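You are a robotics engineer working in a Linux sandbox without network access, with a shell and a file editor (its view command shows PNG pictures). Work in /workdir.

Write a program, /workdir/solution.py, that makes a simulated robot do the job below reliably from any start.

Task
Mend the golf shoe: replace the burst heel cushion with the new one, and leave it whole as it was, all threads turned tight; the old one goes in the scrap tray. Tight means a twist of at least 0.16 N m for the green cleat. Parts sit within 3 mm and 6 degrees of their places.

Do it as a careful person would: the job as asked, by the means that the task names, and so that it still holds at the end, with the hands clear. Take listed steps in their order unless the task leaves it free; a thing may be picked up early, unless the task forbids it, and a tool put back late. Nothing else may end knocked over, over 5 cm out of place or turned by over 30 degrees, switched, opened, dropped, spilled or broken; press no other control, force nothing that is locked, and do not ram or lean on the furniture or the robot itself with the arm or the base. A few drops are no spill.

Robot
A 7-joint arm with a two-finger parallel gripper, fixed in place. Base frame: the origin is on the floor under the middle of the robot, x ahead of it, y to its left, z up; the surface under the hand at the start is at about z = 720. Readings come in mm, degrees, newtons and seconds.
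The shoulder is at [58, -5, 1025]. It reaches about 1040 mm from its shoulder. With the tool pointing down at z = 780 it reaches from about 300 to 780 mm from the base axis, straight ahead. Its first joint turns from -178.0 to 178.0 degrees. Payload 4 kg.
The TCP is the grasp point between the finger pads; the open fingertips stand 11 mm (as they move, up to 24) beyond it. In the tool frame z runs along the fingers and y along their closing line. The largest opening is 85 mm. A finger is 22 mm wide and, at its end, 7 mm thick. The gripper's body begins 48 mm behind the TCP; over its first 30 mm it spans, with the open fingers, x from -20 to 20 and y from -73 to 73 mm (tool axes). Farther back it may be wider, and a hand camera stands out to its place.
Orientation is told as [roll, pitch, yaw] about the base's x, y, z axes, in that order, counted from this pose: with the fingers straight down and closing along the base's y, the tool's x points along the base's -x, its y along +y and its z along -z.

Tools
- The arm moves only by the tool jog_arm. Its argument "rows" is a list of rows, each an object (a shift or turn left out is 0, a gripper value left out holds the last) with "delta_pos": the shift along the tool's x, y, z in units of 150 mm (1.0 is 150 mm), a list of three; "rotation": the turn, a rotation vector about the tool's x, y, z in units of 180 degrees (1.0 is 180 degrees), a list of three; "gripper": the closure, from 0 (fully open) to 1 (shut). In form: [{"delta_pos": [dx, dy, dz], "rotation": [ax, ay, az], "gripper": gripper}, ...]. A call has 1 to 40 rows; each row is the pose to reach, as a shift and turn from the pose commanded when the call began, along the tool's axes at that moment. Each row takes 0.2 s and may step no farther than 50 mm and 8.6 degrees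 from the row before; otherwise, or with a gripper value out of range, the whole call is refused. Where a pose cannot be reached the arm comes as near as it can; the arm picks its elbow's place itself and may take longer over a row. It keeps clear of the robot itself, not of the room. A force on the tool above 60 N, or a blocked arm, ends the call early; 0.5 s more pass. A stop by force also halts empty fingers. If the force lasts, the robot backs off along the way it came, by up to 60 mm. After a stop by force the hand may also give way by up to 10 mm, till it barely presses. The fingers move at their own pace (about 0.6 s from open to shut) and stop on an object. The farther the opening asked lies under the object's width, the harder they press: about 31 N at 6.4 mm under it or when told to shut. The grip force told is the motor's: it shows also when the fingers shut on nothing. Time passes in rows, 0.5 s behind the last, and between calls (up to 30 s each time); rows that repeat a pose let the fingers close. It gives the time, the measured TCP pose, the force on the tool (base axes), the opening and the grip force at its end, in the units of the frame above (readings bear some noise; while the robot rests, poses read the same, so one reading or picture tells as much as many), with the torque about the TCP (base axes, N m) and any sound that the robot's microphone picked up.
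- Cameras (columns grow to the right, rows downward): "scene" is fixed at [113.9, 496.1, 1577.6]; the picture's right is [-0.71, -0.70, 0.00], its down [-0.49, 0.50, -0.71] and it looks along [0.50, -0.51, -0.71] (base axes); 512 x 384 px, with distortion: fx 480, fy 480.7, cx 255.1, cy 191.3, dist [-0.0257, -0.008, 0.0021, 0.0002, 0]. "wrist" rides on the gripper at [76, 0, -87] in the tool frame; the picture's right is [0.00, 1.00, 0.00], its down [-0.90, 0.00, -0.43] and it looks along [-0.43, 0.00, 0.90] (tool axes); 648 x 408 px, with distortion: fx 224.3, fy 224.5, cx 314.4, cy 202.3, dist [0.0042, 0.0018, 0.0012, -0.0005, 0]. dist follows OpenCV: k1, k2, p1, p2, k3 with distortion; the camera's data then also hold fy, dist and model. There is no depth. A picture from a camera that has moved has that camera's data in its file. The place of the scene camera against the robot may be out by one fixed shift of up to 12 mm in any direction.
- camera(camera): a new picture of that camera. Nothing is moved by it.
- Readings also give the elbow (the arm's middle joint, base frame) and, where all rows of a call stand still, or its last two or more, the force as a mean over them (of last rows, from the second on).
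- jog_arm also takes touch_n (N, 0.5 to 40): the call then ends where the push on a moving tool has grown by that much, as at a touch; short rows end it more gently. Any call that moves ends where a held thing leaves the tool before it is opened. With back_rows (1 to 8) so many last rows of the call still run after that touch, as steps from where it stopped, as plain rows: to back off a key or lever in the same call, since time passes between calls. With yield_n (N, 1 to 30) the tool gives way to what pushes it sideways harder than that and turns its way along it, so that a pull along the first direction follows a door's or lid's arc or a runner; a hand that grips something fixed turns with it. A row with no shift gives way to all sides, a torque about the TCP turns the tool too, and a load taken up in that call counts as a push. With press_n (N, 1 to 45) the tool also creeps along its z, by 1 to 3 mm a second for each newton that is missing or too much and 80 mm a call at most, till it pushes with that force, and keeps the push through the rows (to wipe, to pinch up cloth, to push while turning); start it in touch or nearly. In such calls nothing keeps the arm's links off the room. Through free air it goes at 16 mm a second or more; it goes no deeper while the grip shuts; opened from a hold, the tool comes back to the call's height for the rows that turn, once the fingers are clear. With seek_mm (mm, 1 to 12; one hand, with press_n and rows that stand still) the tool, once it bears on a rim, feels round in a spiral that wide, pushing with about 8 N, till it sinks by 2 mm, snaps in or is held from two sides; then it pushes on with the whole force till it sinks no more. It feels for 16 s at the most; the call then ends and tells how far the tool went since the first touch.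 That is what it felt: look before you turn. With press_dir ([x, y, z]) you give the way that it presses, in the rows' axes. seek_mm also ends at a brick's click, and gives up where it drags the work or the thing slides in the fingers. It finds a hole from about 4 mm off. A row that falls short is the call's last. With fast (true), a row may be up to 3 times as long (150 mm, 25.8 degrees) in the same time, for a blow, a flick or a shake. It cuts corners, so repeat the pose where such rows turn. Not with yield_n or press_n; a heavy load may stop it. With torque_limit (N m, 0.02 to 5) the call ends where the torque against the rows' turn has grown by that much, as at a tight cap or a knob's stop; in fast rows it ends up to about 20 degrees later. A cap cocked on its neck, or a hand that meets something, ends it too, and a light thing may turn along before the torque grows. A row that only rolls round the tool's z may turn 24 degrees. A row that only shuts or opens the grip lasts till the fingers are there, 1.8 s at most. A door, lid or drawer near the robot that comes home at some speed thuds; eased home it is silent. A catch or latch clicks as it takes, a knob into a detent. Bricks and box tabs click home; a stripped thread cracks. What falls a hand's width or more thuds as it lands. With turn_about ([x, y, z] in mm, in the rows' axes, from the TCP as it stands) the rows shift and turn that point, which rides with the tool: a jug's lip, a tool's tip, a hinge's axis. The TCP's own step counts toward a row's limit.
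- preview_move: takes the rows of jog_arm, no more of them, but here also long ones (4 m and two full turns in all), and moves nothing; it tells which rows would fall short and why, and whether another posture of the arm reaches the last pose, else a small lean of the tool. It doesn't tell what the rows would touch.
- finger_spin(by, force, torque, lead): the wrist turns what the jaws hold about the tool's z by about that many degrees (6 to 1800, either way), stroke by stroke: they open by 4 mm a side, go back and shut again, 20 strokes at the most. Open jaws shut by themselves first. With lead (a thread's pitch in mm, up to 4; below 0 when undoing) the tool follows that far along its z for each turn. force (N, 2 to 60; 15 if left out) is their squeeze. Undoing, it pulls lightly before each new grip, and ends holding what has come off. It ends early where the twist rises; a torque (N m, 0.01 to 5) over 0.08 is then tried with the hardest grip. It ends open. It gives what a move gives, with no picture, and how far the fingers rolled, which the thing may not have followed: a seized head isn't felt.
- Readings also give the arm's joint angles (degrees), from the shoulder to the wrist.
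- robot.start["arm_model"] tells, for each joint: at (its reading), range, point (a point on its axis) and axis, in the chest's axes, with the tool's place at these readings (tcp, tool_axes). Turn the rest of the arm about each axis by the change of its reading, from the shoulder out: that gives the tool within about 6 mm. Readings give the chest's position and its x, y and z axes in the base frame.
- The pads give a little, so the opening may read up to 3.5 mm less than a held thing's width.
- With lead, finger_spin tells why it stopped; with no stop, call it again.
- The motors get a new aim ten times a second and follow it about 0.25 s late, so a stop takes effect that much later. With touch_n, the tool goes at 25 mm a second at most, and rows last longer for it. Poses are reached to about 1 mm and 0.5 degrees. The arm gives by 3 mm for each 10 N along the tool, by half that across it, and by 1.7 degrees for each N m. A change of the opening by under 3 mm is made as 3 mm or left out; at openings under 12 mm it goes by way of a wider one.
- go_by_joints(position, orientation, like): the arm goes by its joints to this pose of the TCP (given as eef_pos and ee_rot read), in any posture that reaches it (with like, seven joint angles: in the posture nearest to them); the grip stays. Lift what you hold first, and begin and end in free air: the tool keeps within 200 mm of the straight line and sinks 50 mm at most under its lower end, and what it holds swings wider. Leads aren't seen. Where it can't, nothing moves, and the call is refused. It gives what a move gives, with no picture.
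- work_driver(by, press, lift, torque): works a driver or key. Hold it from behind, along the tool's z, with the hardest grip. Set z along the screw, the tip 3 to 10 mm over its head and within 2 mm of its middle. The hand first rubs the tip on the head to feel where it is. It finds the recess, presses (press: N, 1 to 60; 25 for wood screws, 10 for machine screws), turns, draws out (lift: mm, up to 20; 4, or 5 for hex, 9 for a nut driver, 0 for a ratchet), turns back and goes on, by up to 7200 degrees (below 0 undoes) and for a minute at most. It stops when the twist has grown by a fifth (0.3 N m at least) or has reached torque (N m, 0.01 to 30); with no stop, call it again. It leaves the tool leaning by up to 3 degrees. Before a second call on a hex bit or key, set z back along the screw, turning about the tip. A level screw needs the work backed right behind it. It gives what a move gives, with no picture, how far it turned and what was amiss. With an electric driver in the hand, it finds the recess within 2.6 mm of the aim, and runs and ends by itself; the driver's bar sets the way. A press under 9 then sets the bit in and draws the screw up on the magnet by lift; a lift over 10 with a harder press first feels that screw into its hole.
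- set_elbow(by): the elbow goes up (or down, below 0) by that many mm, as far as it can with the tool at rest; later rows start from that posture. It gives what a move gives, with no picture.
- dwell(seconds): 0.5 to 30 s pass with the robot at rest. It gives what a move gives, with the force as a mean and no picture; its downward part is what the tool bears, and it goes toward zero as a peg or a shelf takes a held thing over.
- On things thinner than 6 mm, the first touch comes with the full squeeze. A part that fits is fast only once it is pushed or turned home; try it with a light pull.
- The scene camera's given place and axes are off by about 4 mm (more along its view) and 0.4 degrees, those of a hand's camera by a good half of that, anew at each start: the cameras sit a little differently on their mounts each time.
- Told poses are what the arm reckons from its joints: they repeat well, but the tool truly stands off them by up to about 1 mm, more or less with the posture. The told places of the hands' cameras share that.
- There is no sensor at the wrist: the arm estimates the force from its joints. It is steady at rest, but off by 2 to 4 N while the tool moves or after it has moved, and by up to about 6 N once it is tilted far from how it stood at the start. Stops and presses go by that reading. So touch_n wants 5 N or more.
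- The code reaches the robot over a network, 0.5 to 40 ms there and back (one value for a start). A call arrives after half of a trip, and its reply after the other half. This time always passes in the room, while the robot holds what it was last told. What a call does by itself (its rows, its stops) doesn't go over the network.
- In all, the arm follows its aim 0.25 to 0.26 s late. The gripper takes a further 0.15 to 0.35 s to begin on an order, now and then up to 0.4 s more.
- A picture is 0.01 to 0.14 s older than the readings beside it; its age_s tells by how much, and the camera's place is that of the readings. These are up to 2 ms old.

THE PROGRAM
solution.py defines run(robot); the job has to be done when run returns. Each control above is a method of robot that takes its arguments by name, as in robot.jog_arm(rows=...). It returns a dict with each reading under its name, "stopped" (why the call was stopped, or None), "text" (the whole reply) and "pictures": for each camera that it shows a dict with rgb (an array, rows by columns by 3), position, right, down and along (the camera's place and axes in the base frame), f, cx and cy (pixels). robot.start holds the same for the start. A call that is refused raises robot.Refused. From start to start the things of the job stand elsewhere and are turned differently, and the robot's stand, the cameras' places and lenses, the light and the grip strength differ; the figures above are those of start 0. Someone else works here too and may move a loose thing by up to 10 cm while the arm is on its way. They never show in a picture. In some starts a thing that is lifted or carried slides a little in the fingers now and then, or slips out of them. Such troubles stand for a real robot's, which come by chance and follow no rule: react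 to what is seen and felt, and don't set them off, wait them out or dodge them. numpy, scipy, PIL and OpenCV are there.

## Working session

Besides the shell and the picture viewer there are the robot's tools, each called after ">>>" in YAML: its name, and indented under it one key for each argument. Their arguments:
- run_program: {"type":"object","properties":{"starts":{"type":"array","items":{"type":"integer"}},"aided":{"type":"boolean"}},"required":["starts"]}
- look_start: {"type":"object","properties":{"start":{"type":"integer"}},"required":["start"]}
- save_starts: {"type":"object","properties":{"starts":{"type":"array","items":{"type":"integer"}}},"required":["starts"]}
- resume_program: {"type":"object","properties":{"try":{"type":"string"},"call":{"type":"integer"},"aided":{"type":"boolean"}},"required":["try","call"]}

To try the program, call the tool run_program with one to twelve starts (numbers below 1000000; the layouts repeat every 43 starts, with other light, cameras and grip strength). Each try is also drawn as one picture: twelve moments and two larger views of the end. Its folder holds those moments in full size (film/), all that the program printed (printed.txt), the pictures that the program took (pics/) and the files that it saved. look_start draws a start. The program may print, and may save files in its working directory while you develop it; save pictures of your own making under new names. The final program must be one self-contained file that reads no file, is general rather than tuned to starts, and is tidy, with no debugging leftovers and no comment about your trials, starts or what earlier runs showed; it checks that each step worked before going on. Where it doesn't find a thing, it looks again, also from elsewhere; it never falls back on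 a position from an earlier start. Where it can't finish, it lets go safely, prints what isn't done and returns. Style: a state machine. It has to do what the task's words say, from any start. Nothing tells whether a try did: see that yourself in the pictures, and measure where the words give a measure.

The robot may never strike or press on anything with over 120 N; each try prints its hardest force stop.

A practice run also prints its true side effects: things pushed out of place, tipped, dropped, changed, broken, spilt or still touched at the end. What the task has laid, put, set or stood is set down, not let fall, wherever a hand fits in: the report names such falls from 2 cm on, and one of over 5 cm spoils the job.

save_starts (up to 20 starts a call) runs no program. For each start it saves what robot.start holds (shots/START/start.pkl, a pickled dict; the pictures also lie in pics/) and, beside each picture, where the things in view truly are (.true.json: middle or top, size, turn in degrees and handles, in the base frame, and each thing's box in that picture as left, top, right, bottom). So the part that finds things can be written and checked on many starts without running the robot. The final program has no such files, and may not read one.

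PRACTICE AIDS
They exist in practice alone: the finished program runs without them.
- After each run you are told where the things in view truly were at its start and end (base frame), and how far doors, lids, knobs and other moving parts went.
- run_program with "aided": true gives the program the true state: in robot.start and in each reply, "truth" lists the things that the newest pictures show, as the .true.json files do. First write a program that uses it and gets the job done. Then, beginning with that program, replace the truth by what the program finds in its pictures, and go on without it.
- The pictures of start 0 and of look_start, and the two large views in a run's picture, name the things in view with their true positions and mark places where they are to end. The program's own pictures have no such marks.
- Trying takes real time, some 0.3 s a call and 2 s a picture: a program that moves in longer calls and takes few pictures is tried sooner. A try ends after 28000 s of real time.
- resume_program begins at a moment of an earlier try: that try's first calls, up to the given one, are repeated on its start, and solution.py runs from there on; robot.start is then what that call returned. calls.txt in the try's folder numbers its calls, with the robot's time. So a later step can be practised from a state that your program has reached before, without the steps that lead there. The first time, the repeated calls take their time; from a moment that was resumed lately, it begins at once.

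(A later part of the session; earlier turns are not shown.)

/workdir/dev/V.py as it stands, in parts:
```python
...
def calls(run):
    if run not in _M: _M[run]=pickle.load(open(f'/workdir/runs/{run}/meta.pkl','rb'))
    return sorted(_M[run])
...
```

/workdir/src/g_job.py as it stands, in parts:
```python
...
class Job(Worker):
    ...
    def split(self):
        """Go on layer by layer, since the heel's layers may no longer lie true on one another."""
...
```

View /workdir/runs/033_start900/film.png

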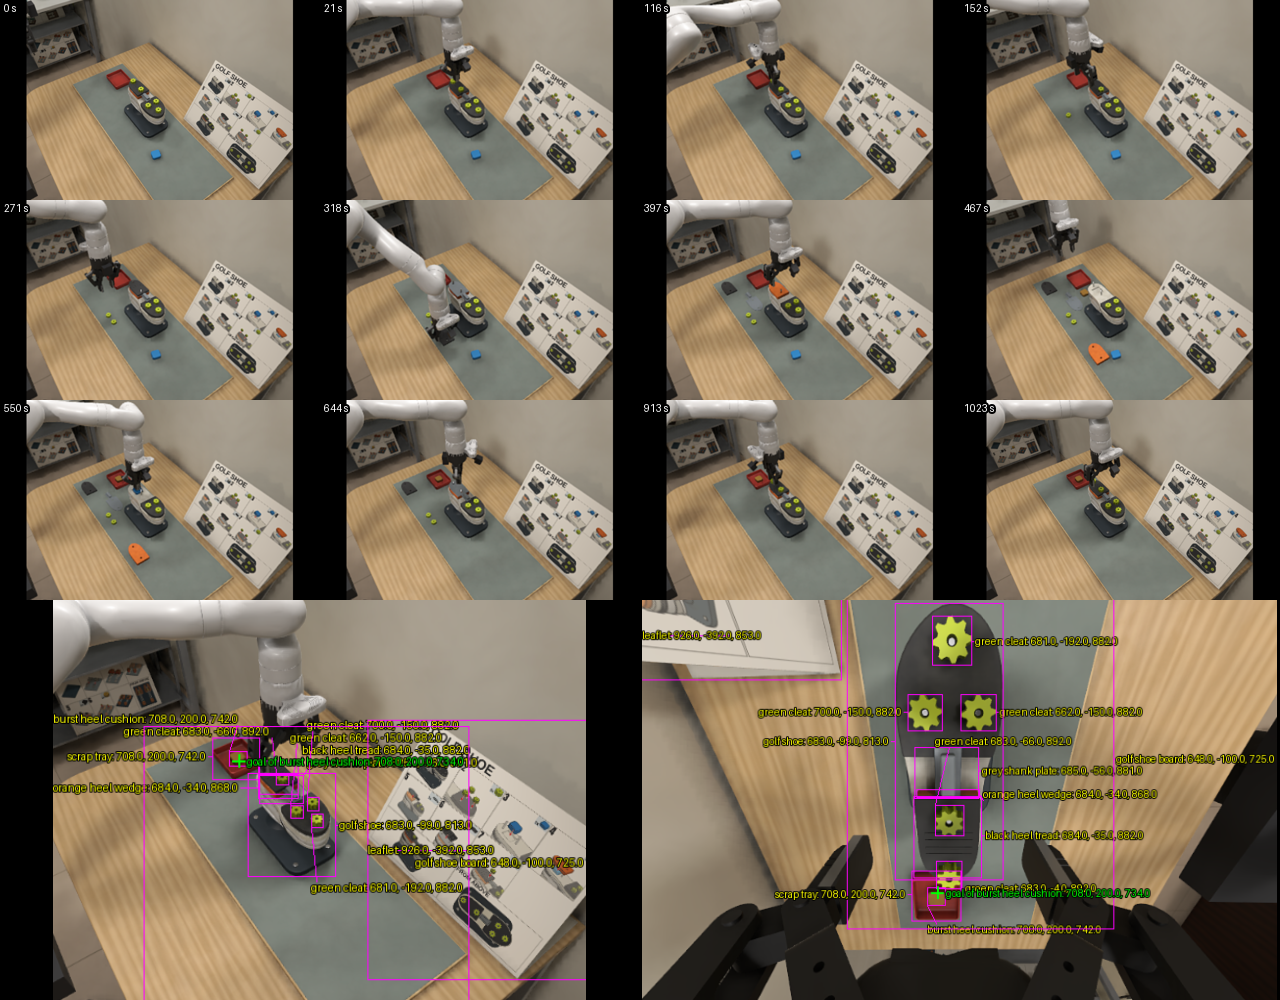

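View /workdir/runs/033_start898/film.png

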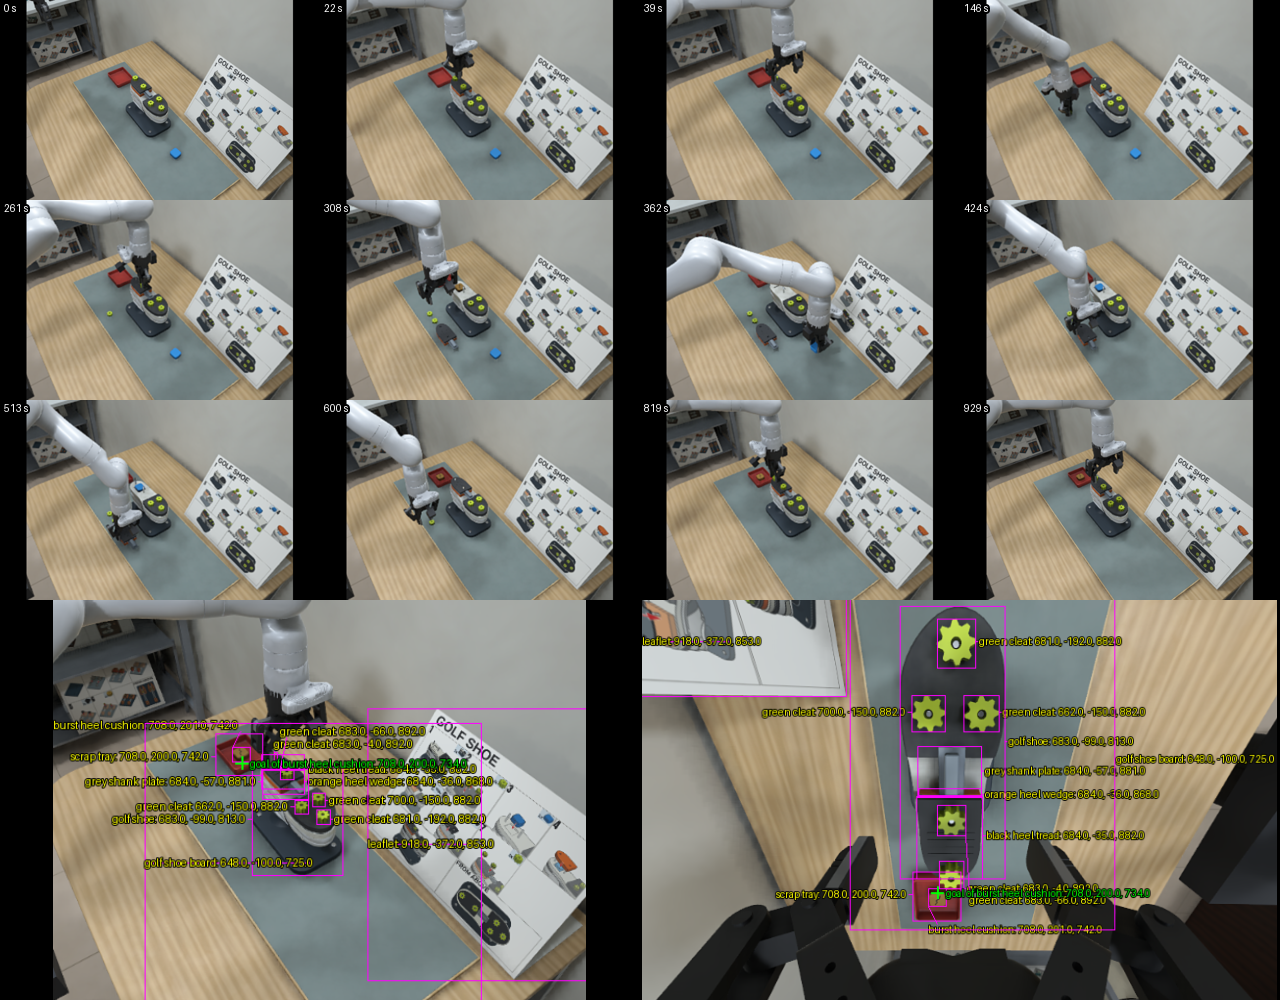

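View /workdir/runs/033_start902/film.png

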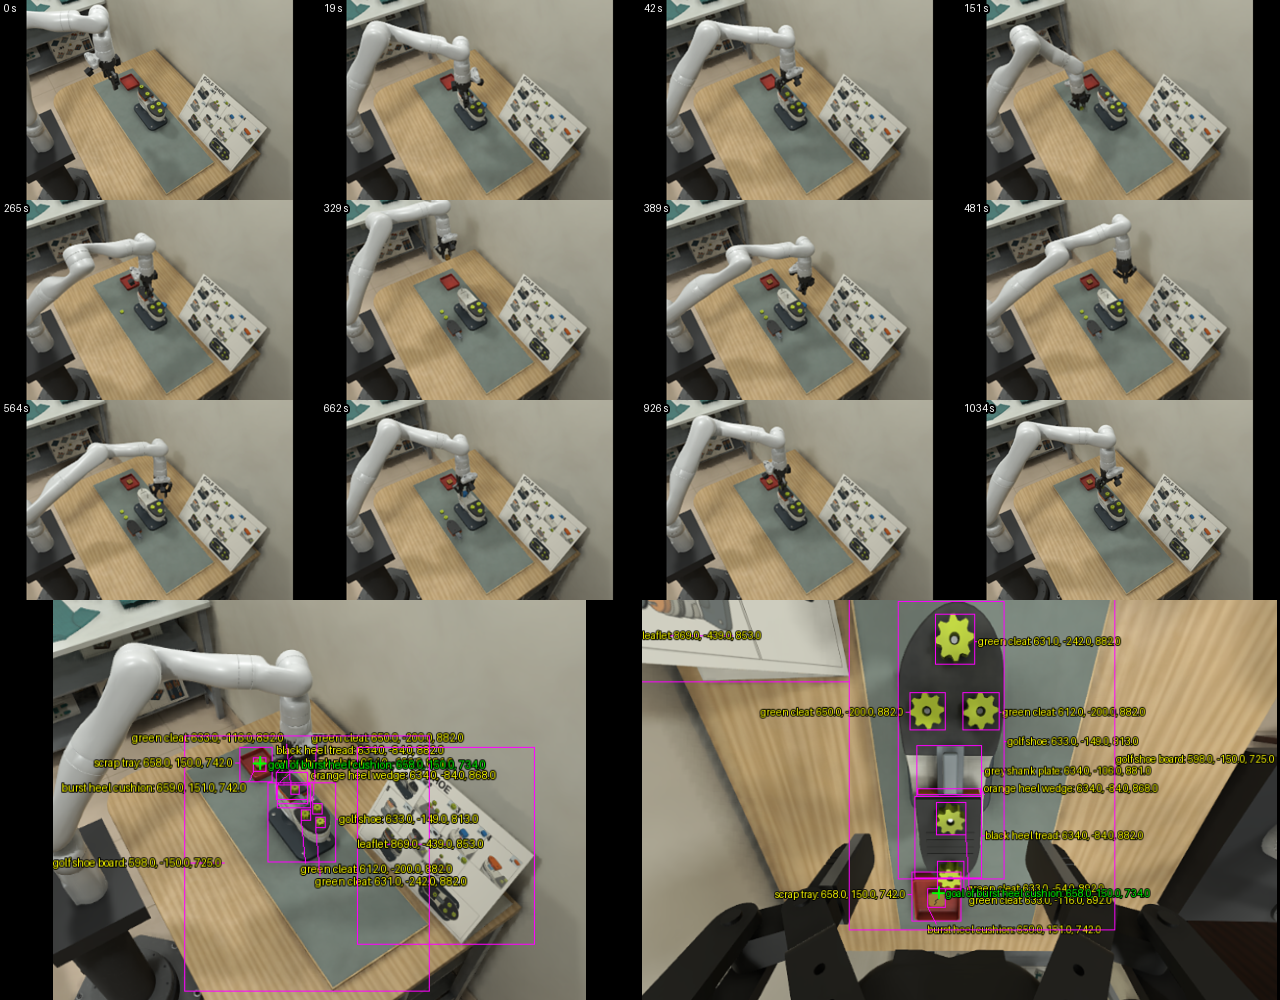

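View /workdir/runs/033_start903/film.png

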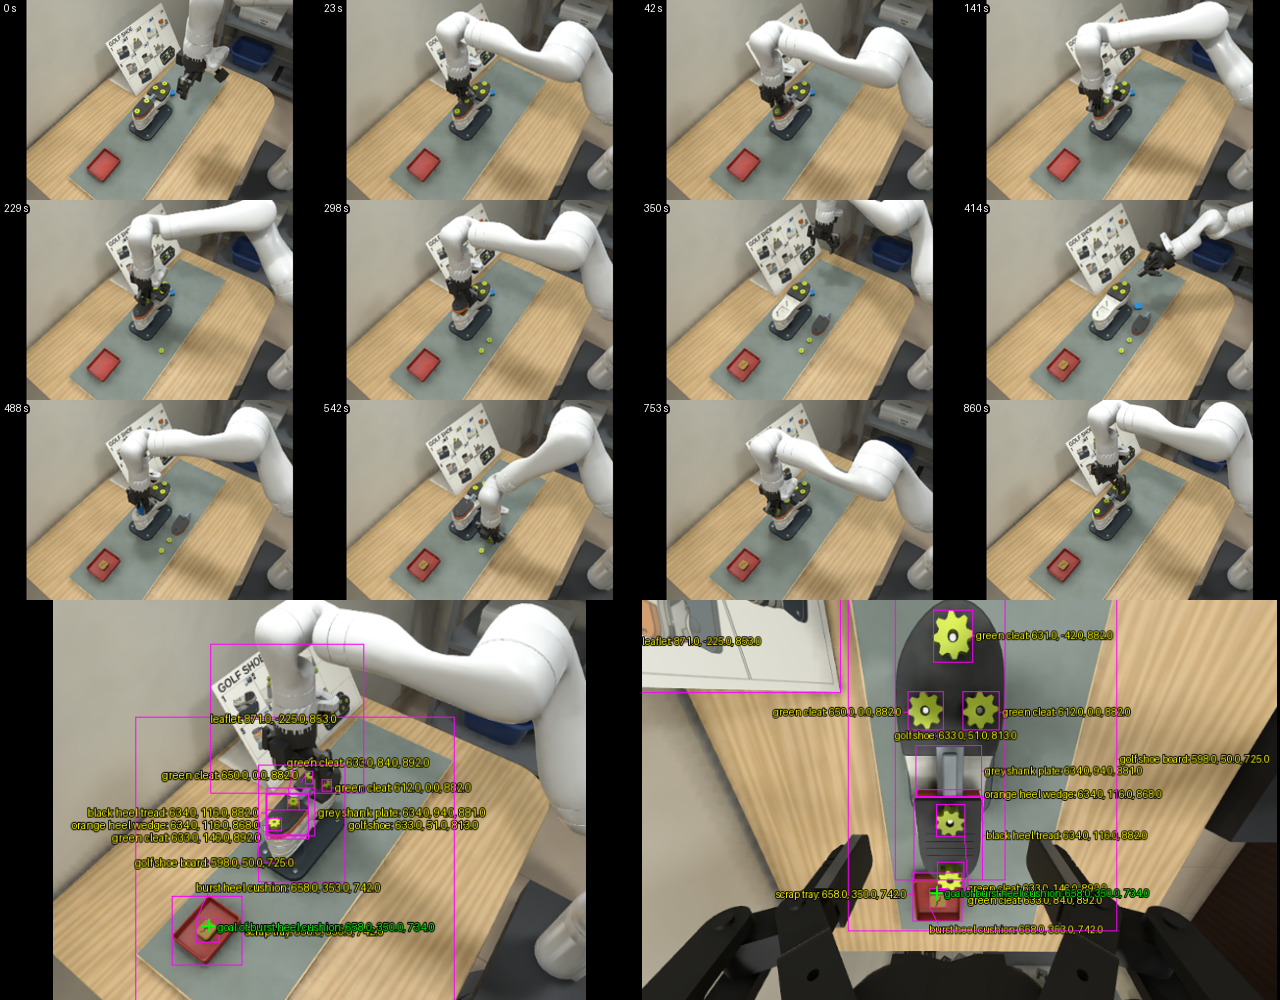

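```bash
cd /workdir && cmp solution.py bak/final_033.py && cmp solution.py runs/033_start890/solution.py && echo same; ls runs/033_start900; head -50 runs/033_start900/calls.txt | cut -c1-200; for s in 890 892 894 895 897 898 899 900 901 902 903 905; do echo $s $(grep -c finger_spin runs/033_start$s/calls.txt) $(grep -ciE "left|slip|stop" runs/033_start$s/calls.txt); done
```

```text
same
calls.txt
film
film.png
pics
printed.txt
solution.py
1 7.8 s go_by_joints
2 7.8 s camera
3 11.3 s jog_arm
4 11.3 s camera
5 14.8 s jog_arm
6 14.8 s camera
7 16.6 s jog_arm
8 16.6 s camera
9 19.6 s jog_arm
10 19.6 s camera
11 21.4 s jog_arm
12 22.3 s jog_arm
13 25.0 s jog_arm
14 25.7 s jog_arm
15 28.0 s jog_arm
16 28.7 s jog_arm
17 29.5 s jog_arm
18 31.2 s jog_arm
19 31.2 s camera
20 33.0 s jog_arm
21 33.0 s camera
22 35.1 s jog_arm
23 35.1 s camera
24 37.2 s jog_arm
25 37.2 s camera
26 38.6 s jog_arm
27 40.1 s jog_arm
28 40.1 s camera
29 116.5 s finger_spin
30 134.8 s finger_spin
31 137.1 s jog_arm
32 137.1 s camera
33 139.0 s jog_arm
34 140.9 s jog_arm
35 142.6 s jog_arm
36 144.1 s jog_arm
37 145.2 s jog_arm
38 146.3 s jog_arm
39 147.9 s jog_arm
40 152.4 s jog_arm
41 155.9 s jog_arm
42 156.7 s jog_arm
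43 156.7 s camera
44 158.0 s jog_arm
45 159.5 s jog_arm
46 159.5 s camera
47 221.4 s finger_spin
48 256.6 s finger_spin
49 259.0 s jog_arm
50 259.0 s camera
890 10 0
892 10 0
894 10 0
895 10 0
897 10 0
898 10 0
899 10 0
900 10 0
901 10 0
902 10 0
903 10 0
905 10 0
```

```bash
cd /workdir && cat > /tmp/m.py <<'EOF'
import sys,glob,re
from PIL import Image,ImageDraw
run,t0,t1,out=sys.argv[1],float(sys.argv[2]),float(sys.argv[3]),sys.argv[4]
cams=[(int(l.split()[0]),float(l.split()[1])) for l in open(f'runs/{run}/calls.txt') if 'camera' in l]
fs=sorted(glob.glob(f'runs/{run}/pics/*_wrist.png'))[1:]
print(len(cams),len(fs))
sel=[(c,t,f) for (c,t),f in zip(cams,fs) if t0<=t<=t1]
W,H=259,163; cols=6; rows=(len(sel)+cols-1)//cols
im=Image.new('RGB',(W*cols,H*rows))
for i,(c,t,f) in enumerate(sel):
    a=Image.open(f).convert('RGB').resize((W,H)); ImageDraw.Draw(a).text((3,3),f'{c} {t:.0f}s',fill=(255,255,0)); im.paste(a,(i%cols*W,i//cols*H))
im.save(out); print(len(sel))
EOF
python3 /tmp/m.py 033_start900 290 520 /tmp/a900.png; python3 /tmp/m.py 033_start898 340 580 /tmp/a898.png;  python3 /tmp/m.py 033_start902 340 670 /tmp/a902.png; python3 /tmp/m.py 033_start903 340 500 /tmp/a903.png
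for s in 890 892 894 895 897 898 899 900 901 902 903 905; do echo $s $(grep finger_spin runs/033_start$s/calls.txt | cut -d' ' -f1 | tr '\n' ' '); done
```

```text
118 118
51
97 97
48
100 100
46
83 83
29
890 31 32 49 50 227 229 262 264 278 292
892 29 30 47 48 223 225 258 260 274 288
894 31 32 48 49 217 219 251 253 266 279
895 29 30 47 48 224 226 259 261 275 289
897 31 32 49 50 239 241 276 278 292 306
898 29 30 47 48 334 336 369 371 385 399
899 31 32 49 50 234 236 269 271 285 299
900 29 30 47 48 427 429 462 464 478 492
901 31 32 49 50 238 240 273 275 289 303
902 31 32 49 50 340 342 375 377 391 405
903 31 32 49 50 280 282 315 317 331 345
905 31 32 49 50 225 227 261 263 277 291
```

View /tmp/a900.png

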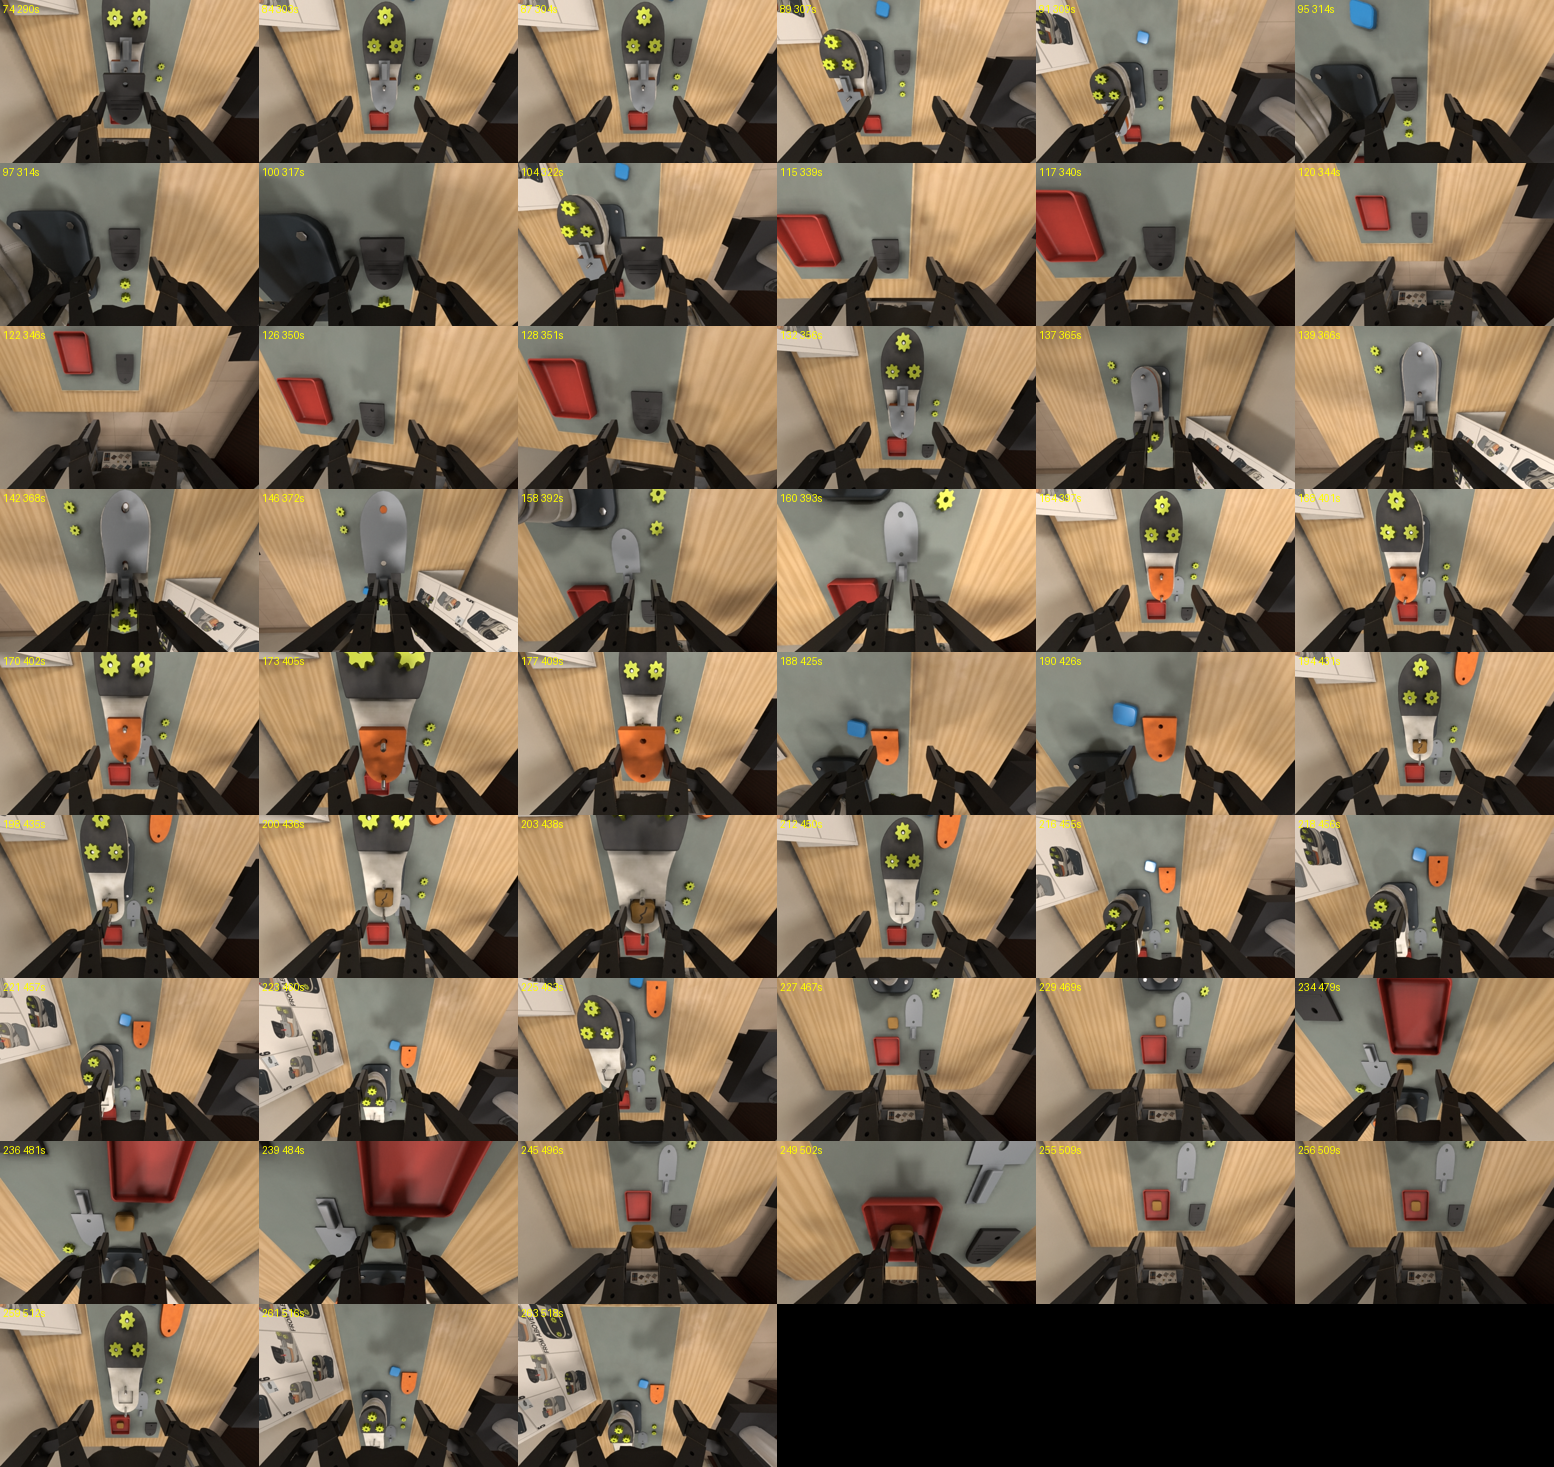

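View /tmp/a898.png

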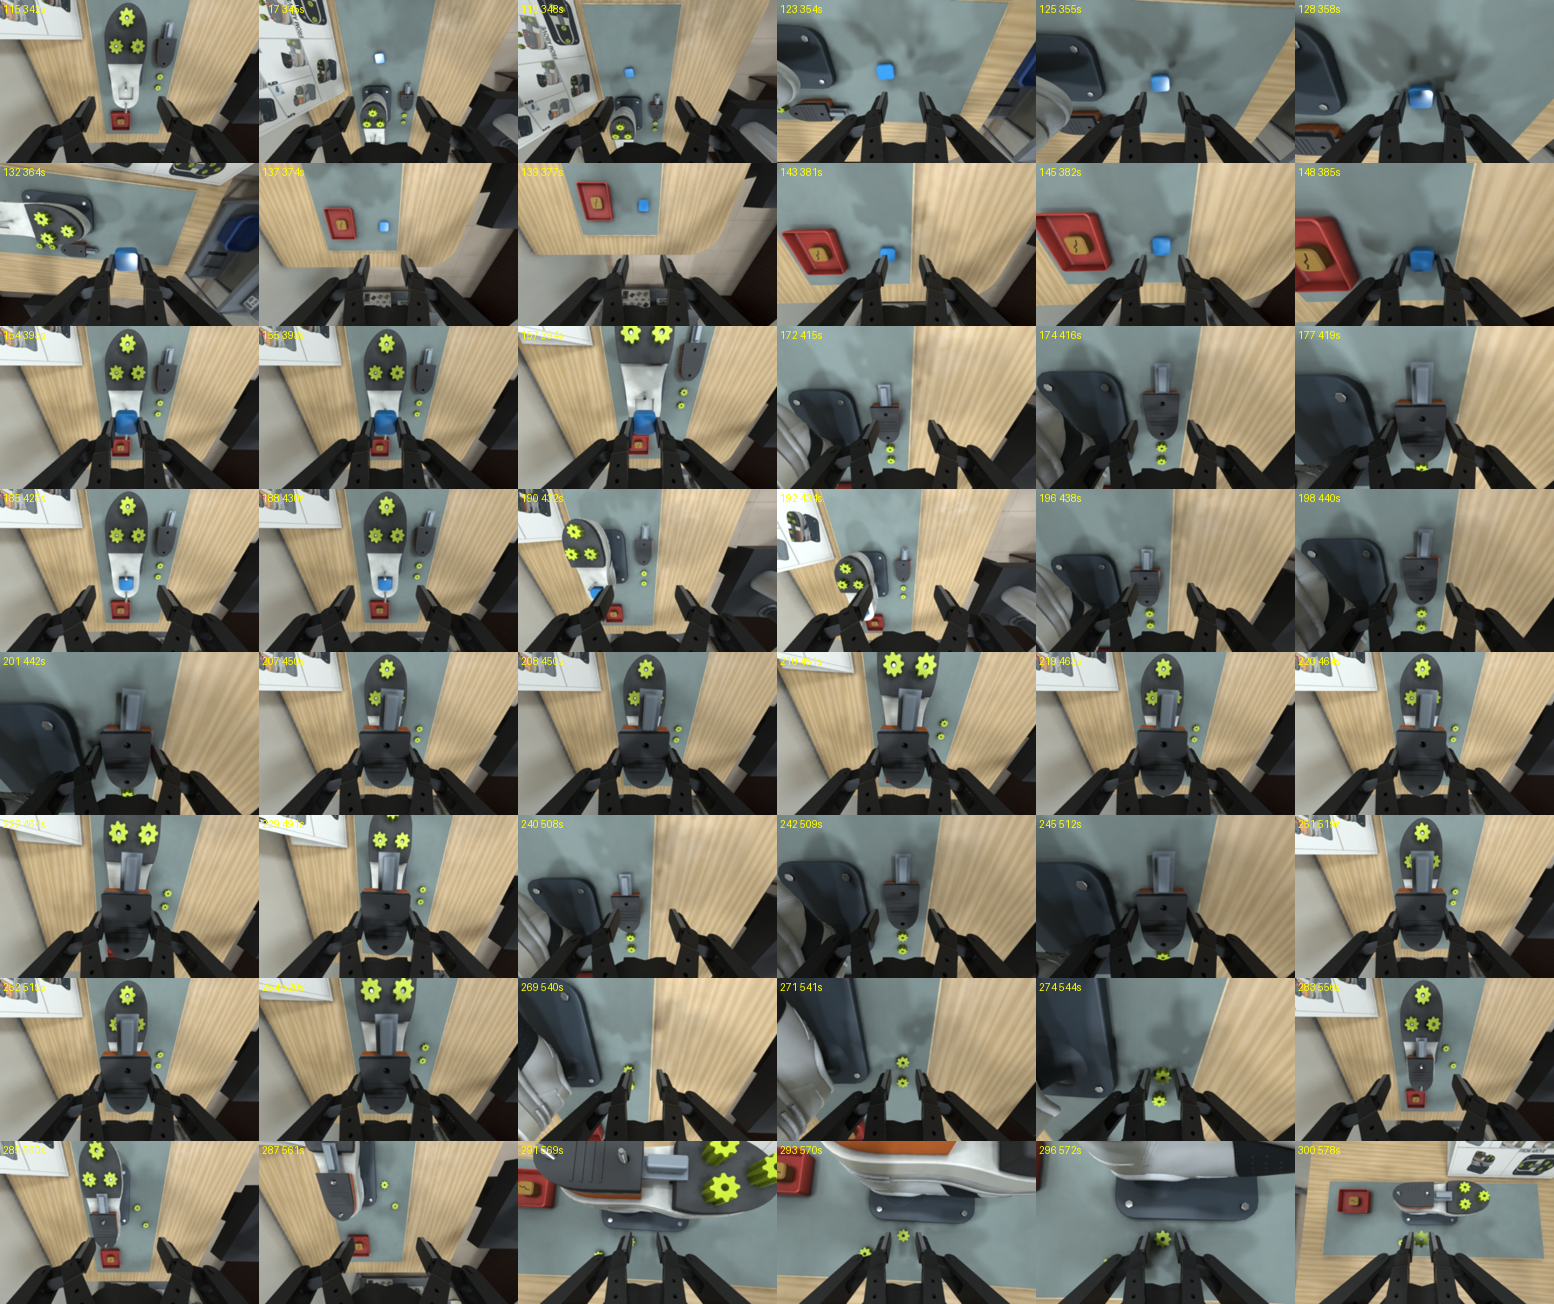

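View /tmp/a902.png

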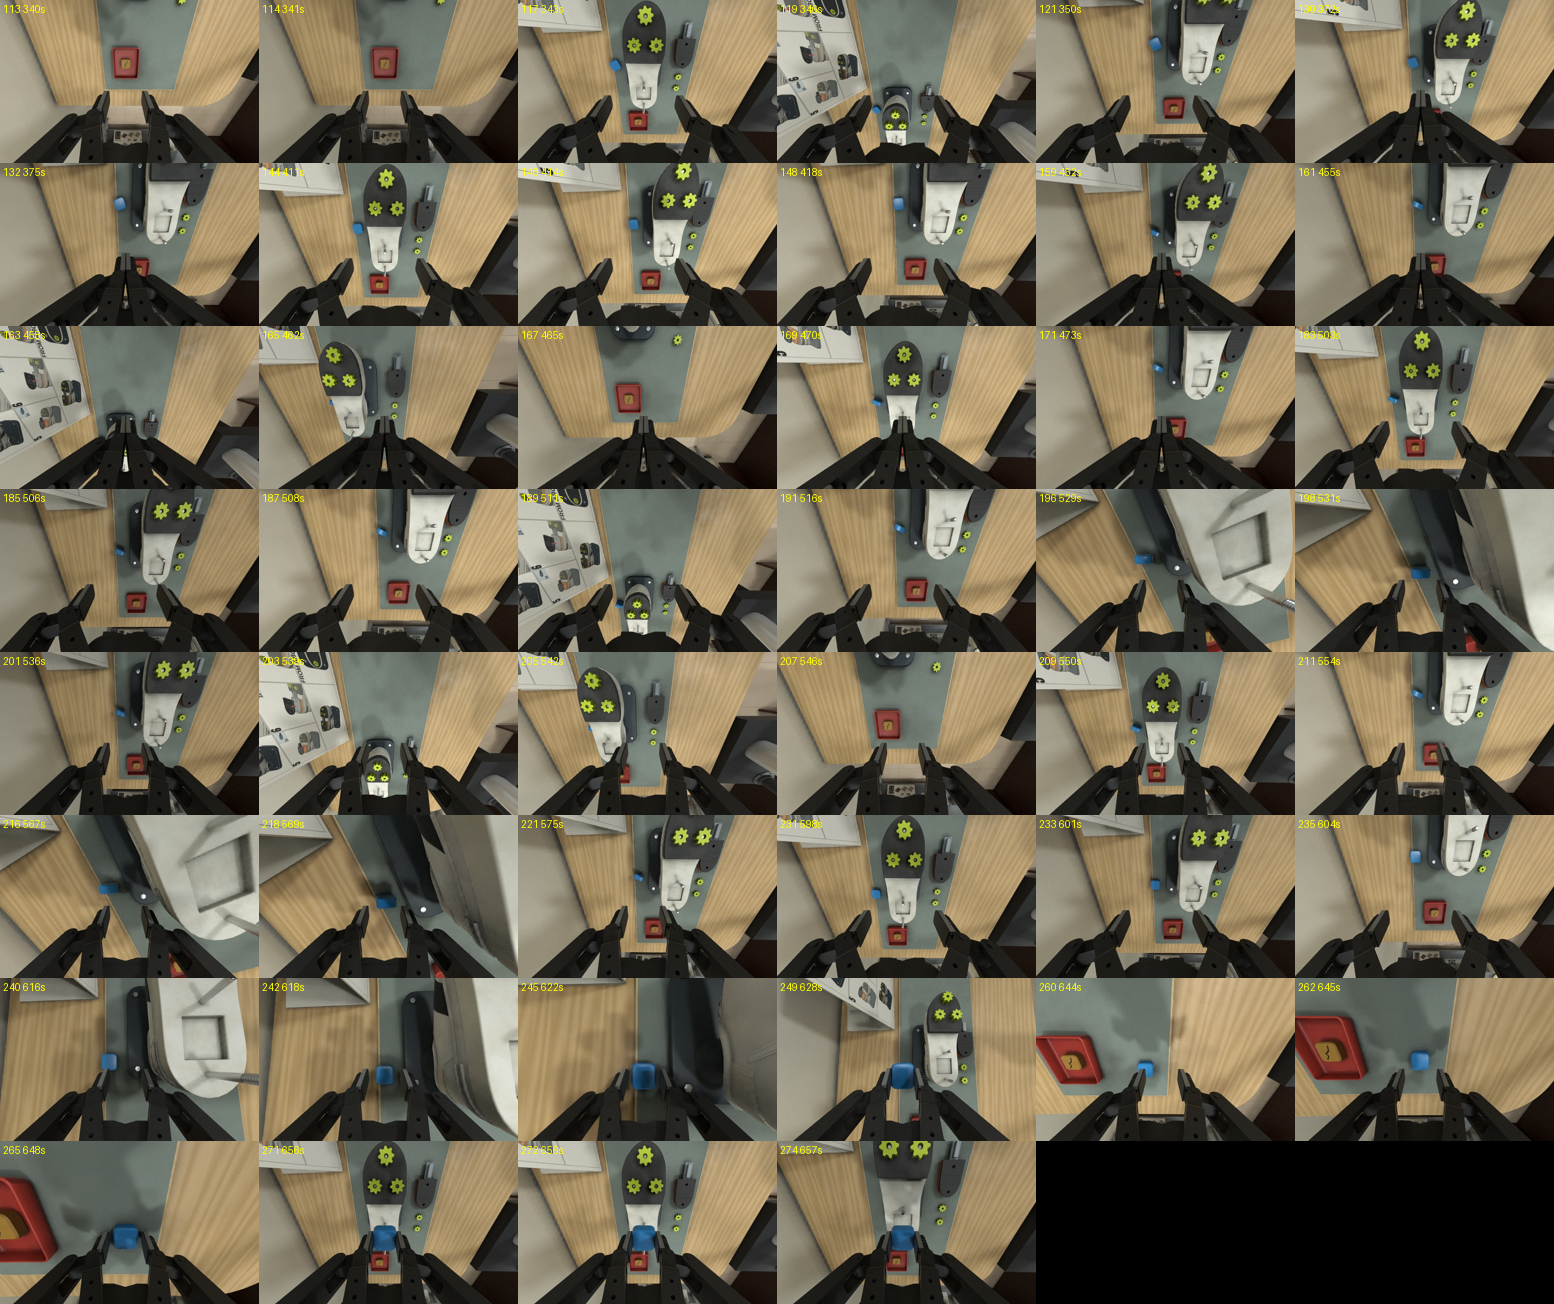

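View /tmp/a903.png

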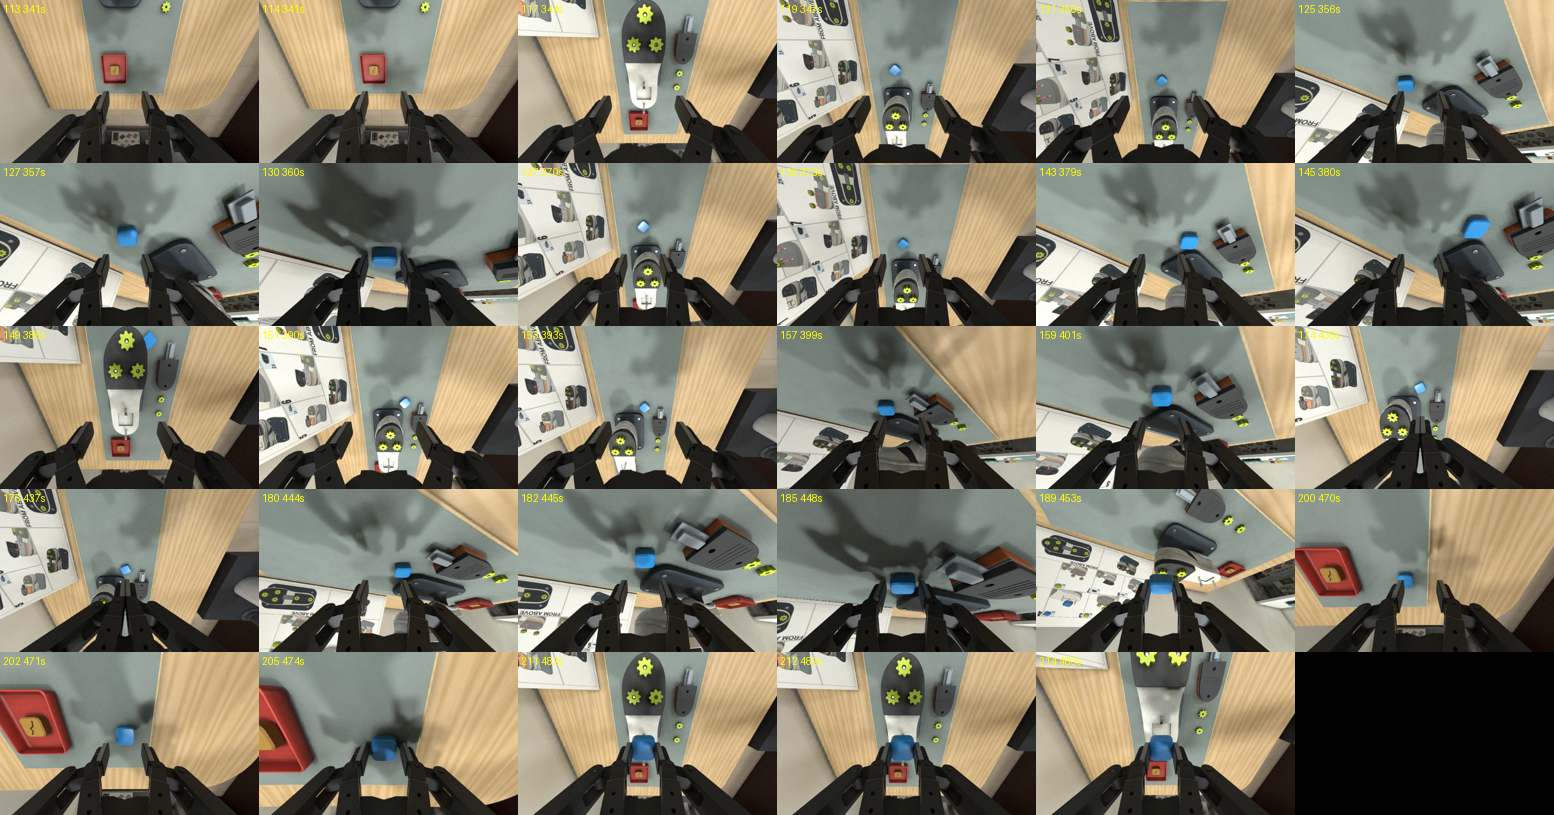

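```bash
cd /workdir && cat > /tmp/d.py <<'EOF'
import difflib
def seq(s):
    out=[];n=0
    for l in open(f'runs/033_start{s}/calls.txt'):
        p=l.split()
        if p[3]=='jog_arm': n+=1
        else: out.append((f'{n}{p[3][0]}',float(p[1]))); n=0
    return out
ref=seq(894)
for s in (890,892,895,897,899,901,905):
    b=seq(s); print(s)
    for op,i1,i2,j1,j2 in difflib.SequenceMatcher(None,[x[0] for x in ref],[x[0] for x in b],autojunk=False).get_opcodes():
        if op!='equal' and (j2-j1)-(i2-i1)>0: print('   ',op,[x[0] for x in ref[i1:i2]],[x[0] for x in b[j1:j2]],b[j1][1])
print(' '.join(f'{a}@{t:.0f}' for a,t in ref))
EOF
python3 /tmp/d.py
python3 - <<'EOF'
import subprocess
from PIL import Image
ims=[]
for s in (890,892,895,897,899,901,905):
    subprocess.run(['python3','/tmp/m.py',f'033_start{s}','338','412',f'/tmp/b{s}.png'],capture_output=True); a=Image.open(f'/tmp/b{s}.png'); ims.append(a.resize((a.width*2//3,a.height*2//3)))
H=sum(i.height+8 for i in ims); o=Image.new('RGB',(ims[0].width,H),'white'); y=0
for i in ims: o.paste(i,(0,y)); y+=i.height+8
o.save('/tmp/ball.png'); print(o.size)
EOF
```

```text
890
    replace ['10c'] ['6c', '1c', '3c'] 369.8
892
895
897
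    insert [] ['3c', '1c', '1c', '3c', '1c'] 449.3
899
    insert [] ['2c'] 335.1
    insert [] ['4c'] 349.0
901
    insert [] ['2c'] 338.1
    insert [] ['1c', '3c', '1c', '2c'] 348.5
905
0g@8 0c@8 0g@8 0c@8 1c@12 1c@16 1c@18 1c@20 8c@33 1c@36 1c@38 1c@40 2c@44 0f@120 0f@139 1c@141 9c@162 2c@165 0f@241 0f@260 1c@262 9c@281 3c@284 1c@285 2c@288 3c@293 8c@305 1c@306 3c@308 1c@309 2c@312 4c@318 3c@323 5c@331 0c@331 1c@333 1c@336 1c@339 3c@345 1c@346 2c@349 3c@354 10c@372 1c@373 2c@376 4c@383 0c@383 1c@384 14c@404 1c@405 2c@408 4c@414 0c@414 1c@415 14c@436 1c@437 2c@440 4c@446 0c@447 1c@447 6c@455 0f@515 1f@556 10c@570 1c@571 2c@574 4c@581 0c@581 1c@582 6c@591 0f@651 1f@691 8c@702 2c@705 0f@717 8c@726 2c@729 0f@740 8c@750 0c@750 1c@752
(1036, 2229)
```

View /tmp/ball.png

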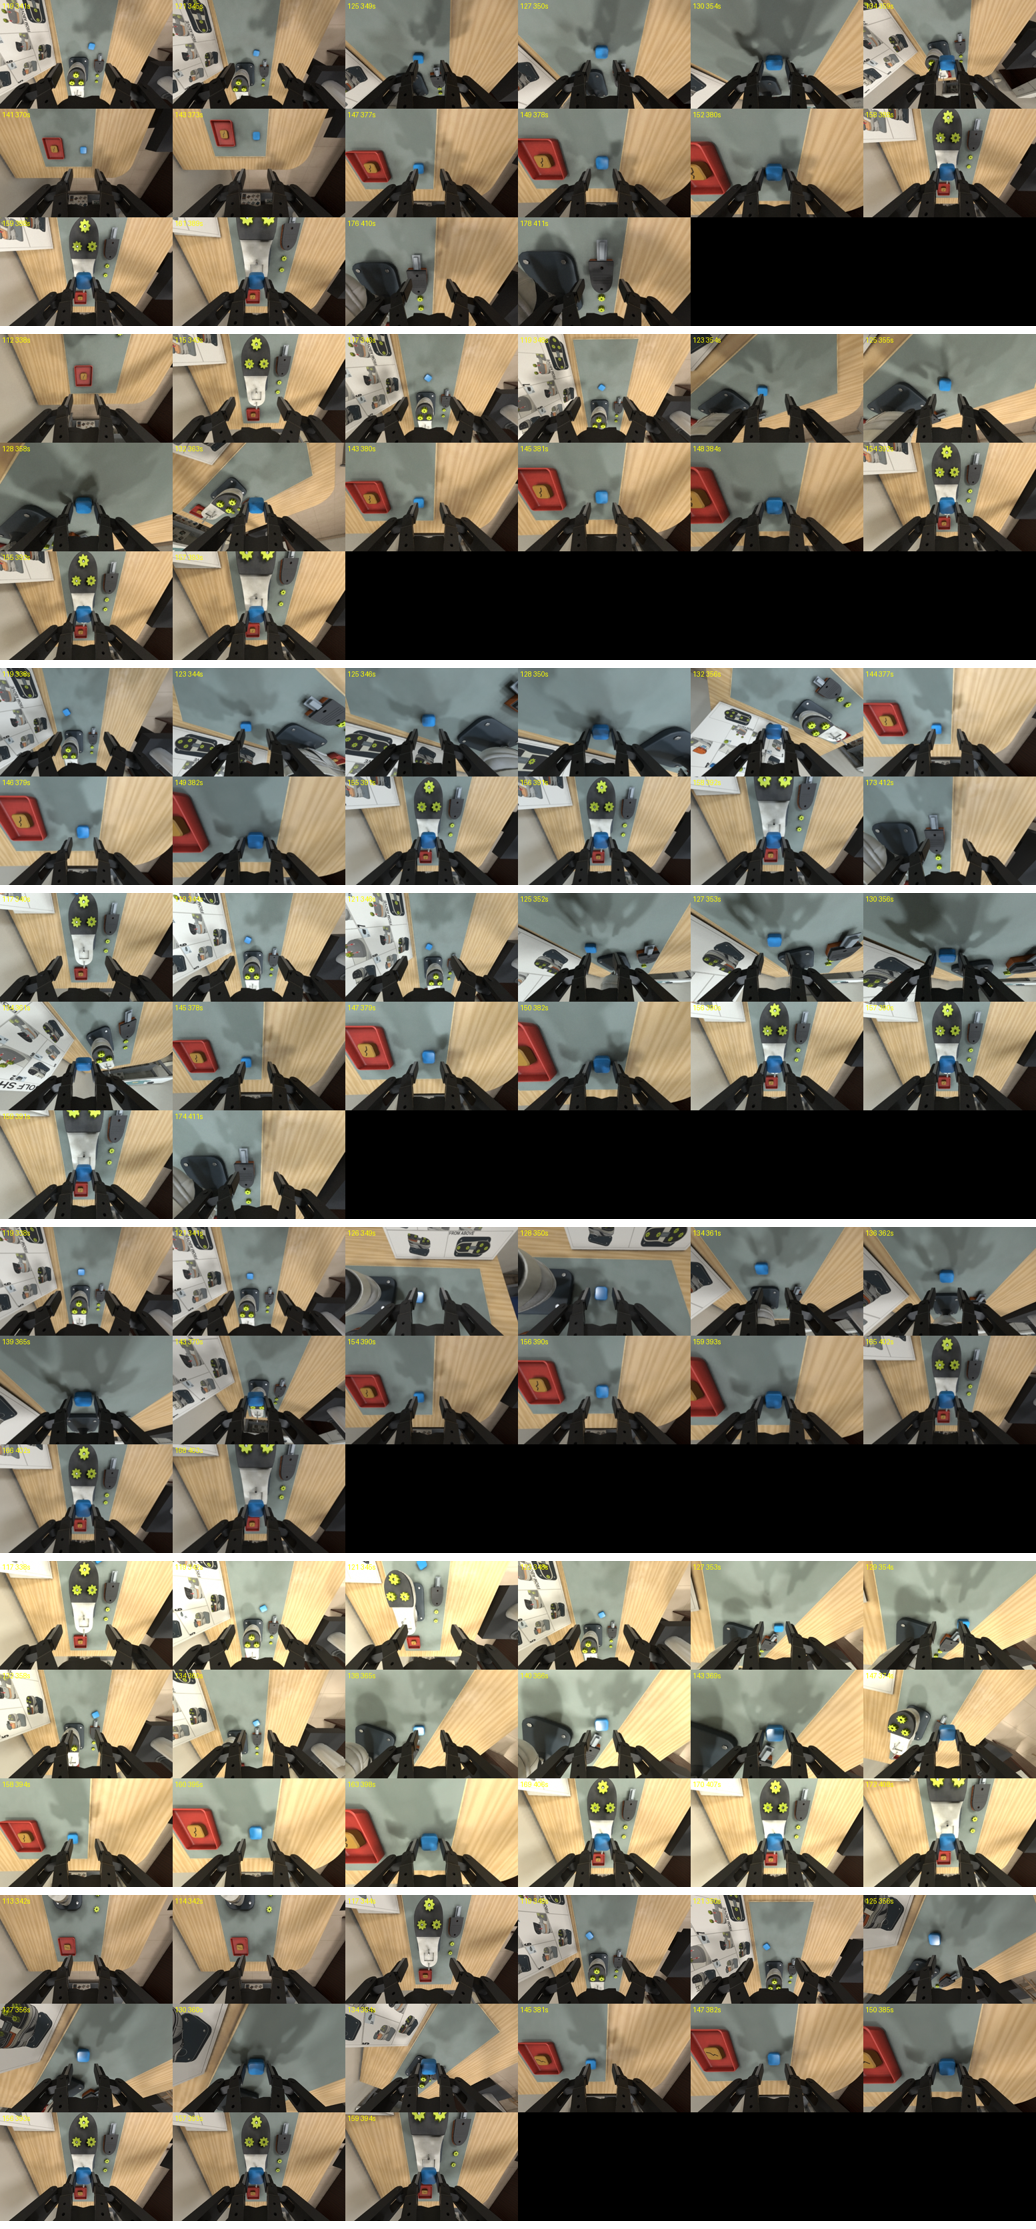

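```bash
cd /workdir && python3 /tmp/m.py 033_start897 425 490 /tmp/a897.png; awk '$2>425 && $2<475' runs/033_start897/calls.txt | tr '\n' ';'; echo; awk '$2>352 && $2<375' runs/033_start890/calls.txt | tr '\n' ';'; echo; cmp solution.py runs/033_start897/solution.py && echo "final = tried version"
```

```text
74 74
12
190 428.5 s jog_arm;191 429.6 s jog_arm;192 430.7 s jog_arm;193 432.0 s jog_arm;194 432.9 s jog_arm;195 434.7 s jog_arm;196 435.4 s jog_arm;197 437.2 s jog_arm;198 437.9 s jog_arm;199 438.7 s jog_arm;200 440.0 s jog_arm;201 441.9 s jog_arm;202 442.9 s jog_arm;203 442.9 s camera;204 443.9 s jog_arm;205 443.9 s camera;206 446.5 s jog_arm;207 448.6 s jog_arm;208 449.3 s jog_arm;209 449.3 s camera;210 453.3 s jog_arm;211 453.3 s camera;212 455.3 s jog_arm;213 455.3 s camera;214 457.0 s jog_arm;215 458.9 s jog_arm;216 459.8 s jog_arm;217 459.9 s camera;218 461.6 s jog_arm;219 461.6 s camera;220 463.6 s jog_arm;221 465.1 s jog_arm;222 465.2 s camera;223 466.6 s jog_arm;224 468.9 s jog_arm;225 471.2 s jog_arm;226 472.5 s jog_arm;227 473.2 s jog_arm;228 473.3 s camera;229 473.3 s camera;230 474.9 s jog_arm;231 474.9 s camera;
129 353.7 s jog_arm;130 353.7 s camera;131 355.1 s jog_arm;132 357.4 s jog_arm;133 359.0 s jog_arm;134 359.0 s camera;135 362.7 s jog_arm;136 364.4 s jog_arm;137 366.3 s jog_arm;138 367.4 s jog_arm;139 368.5 s jog_arm;140 369.8 s jog_arm;141 369.8 s camera;142 372.5 s jog_arm;143 372.6 s camera;144 373.7 s jog_arm;
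final = tried version
```

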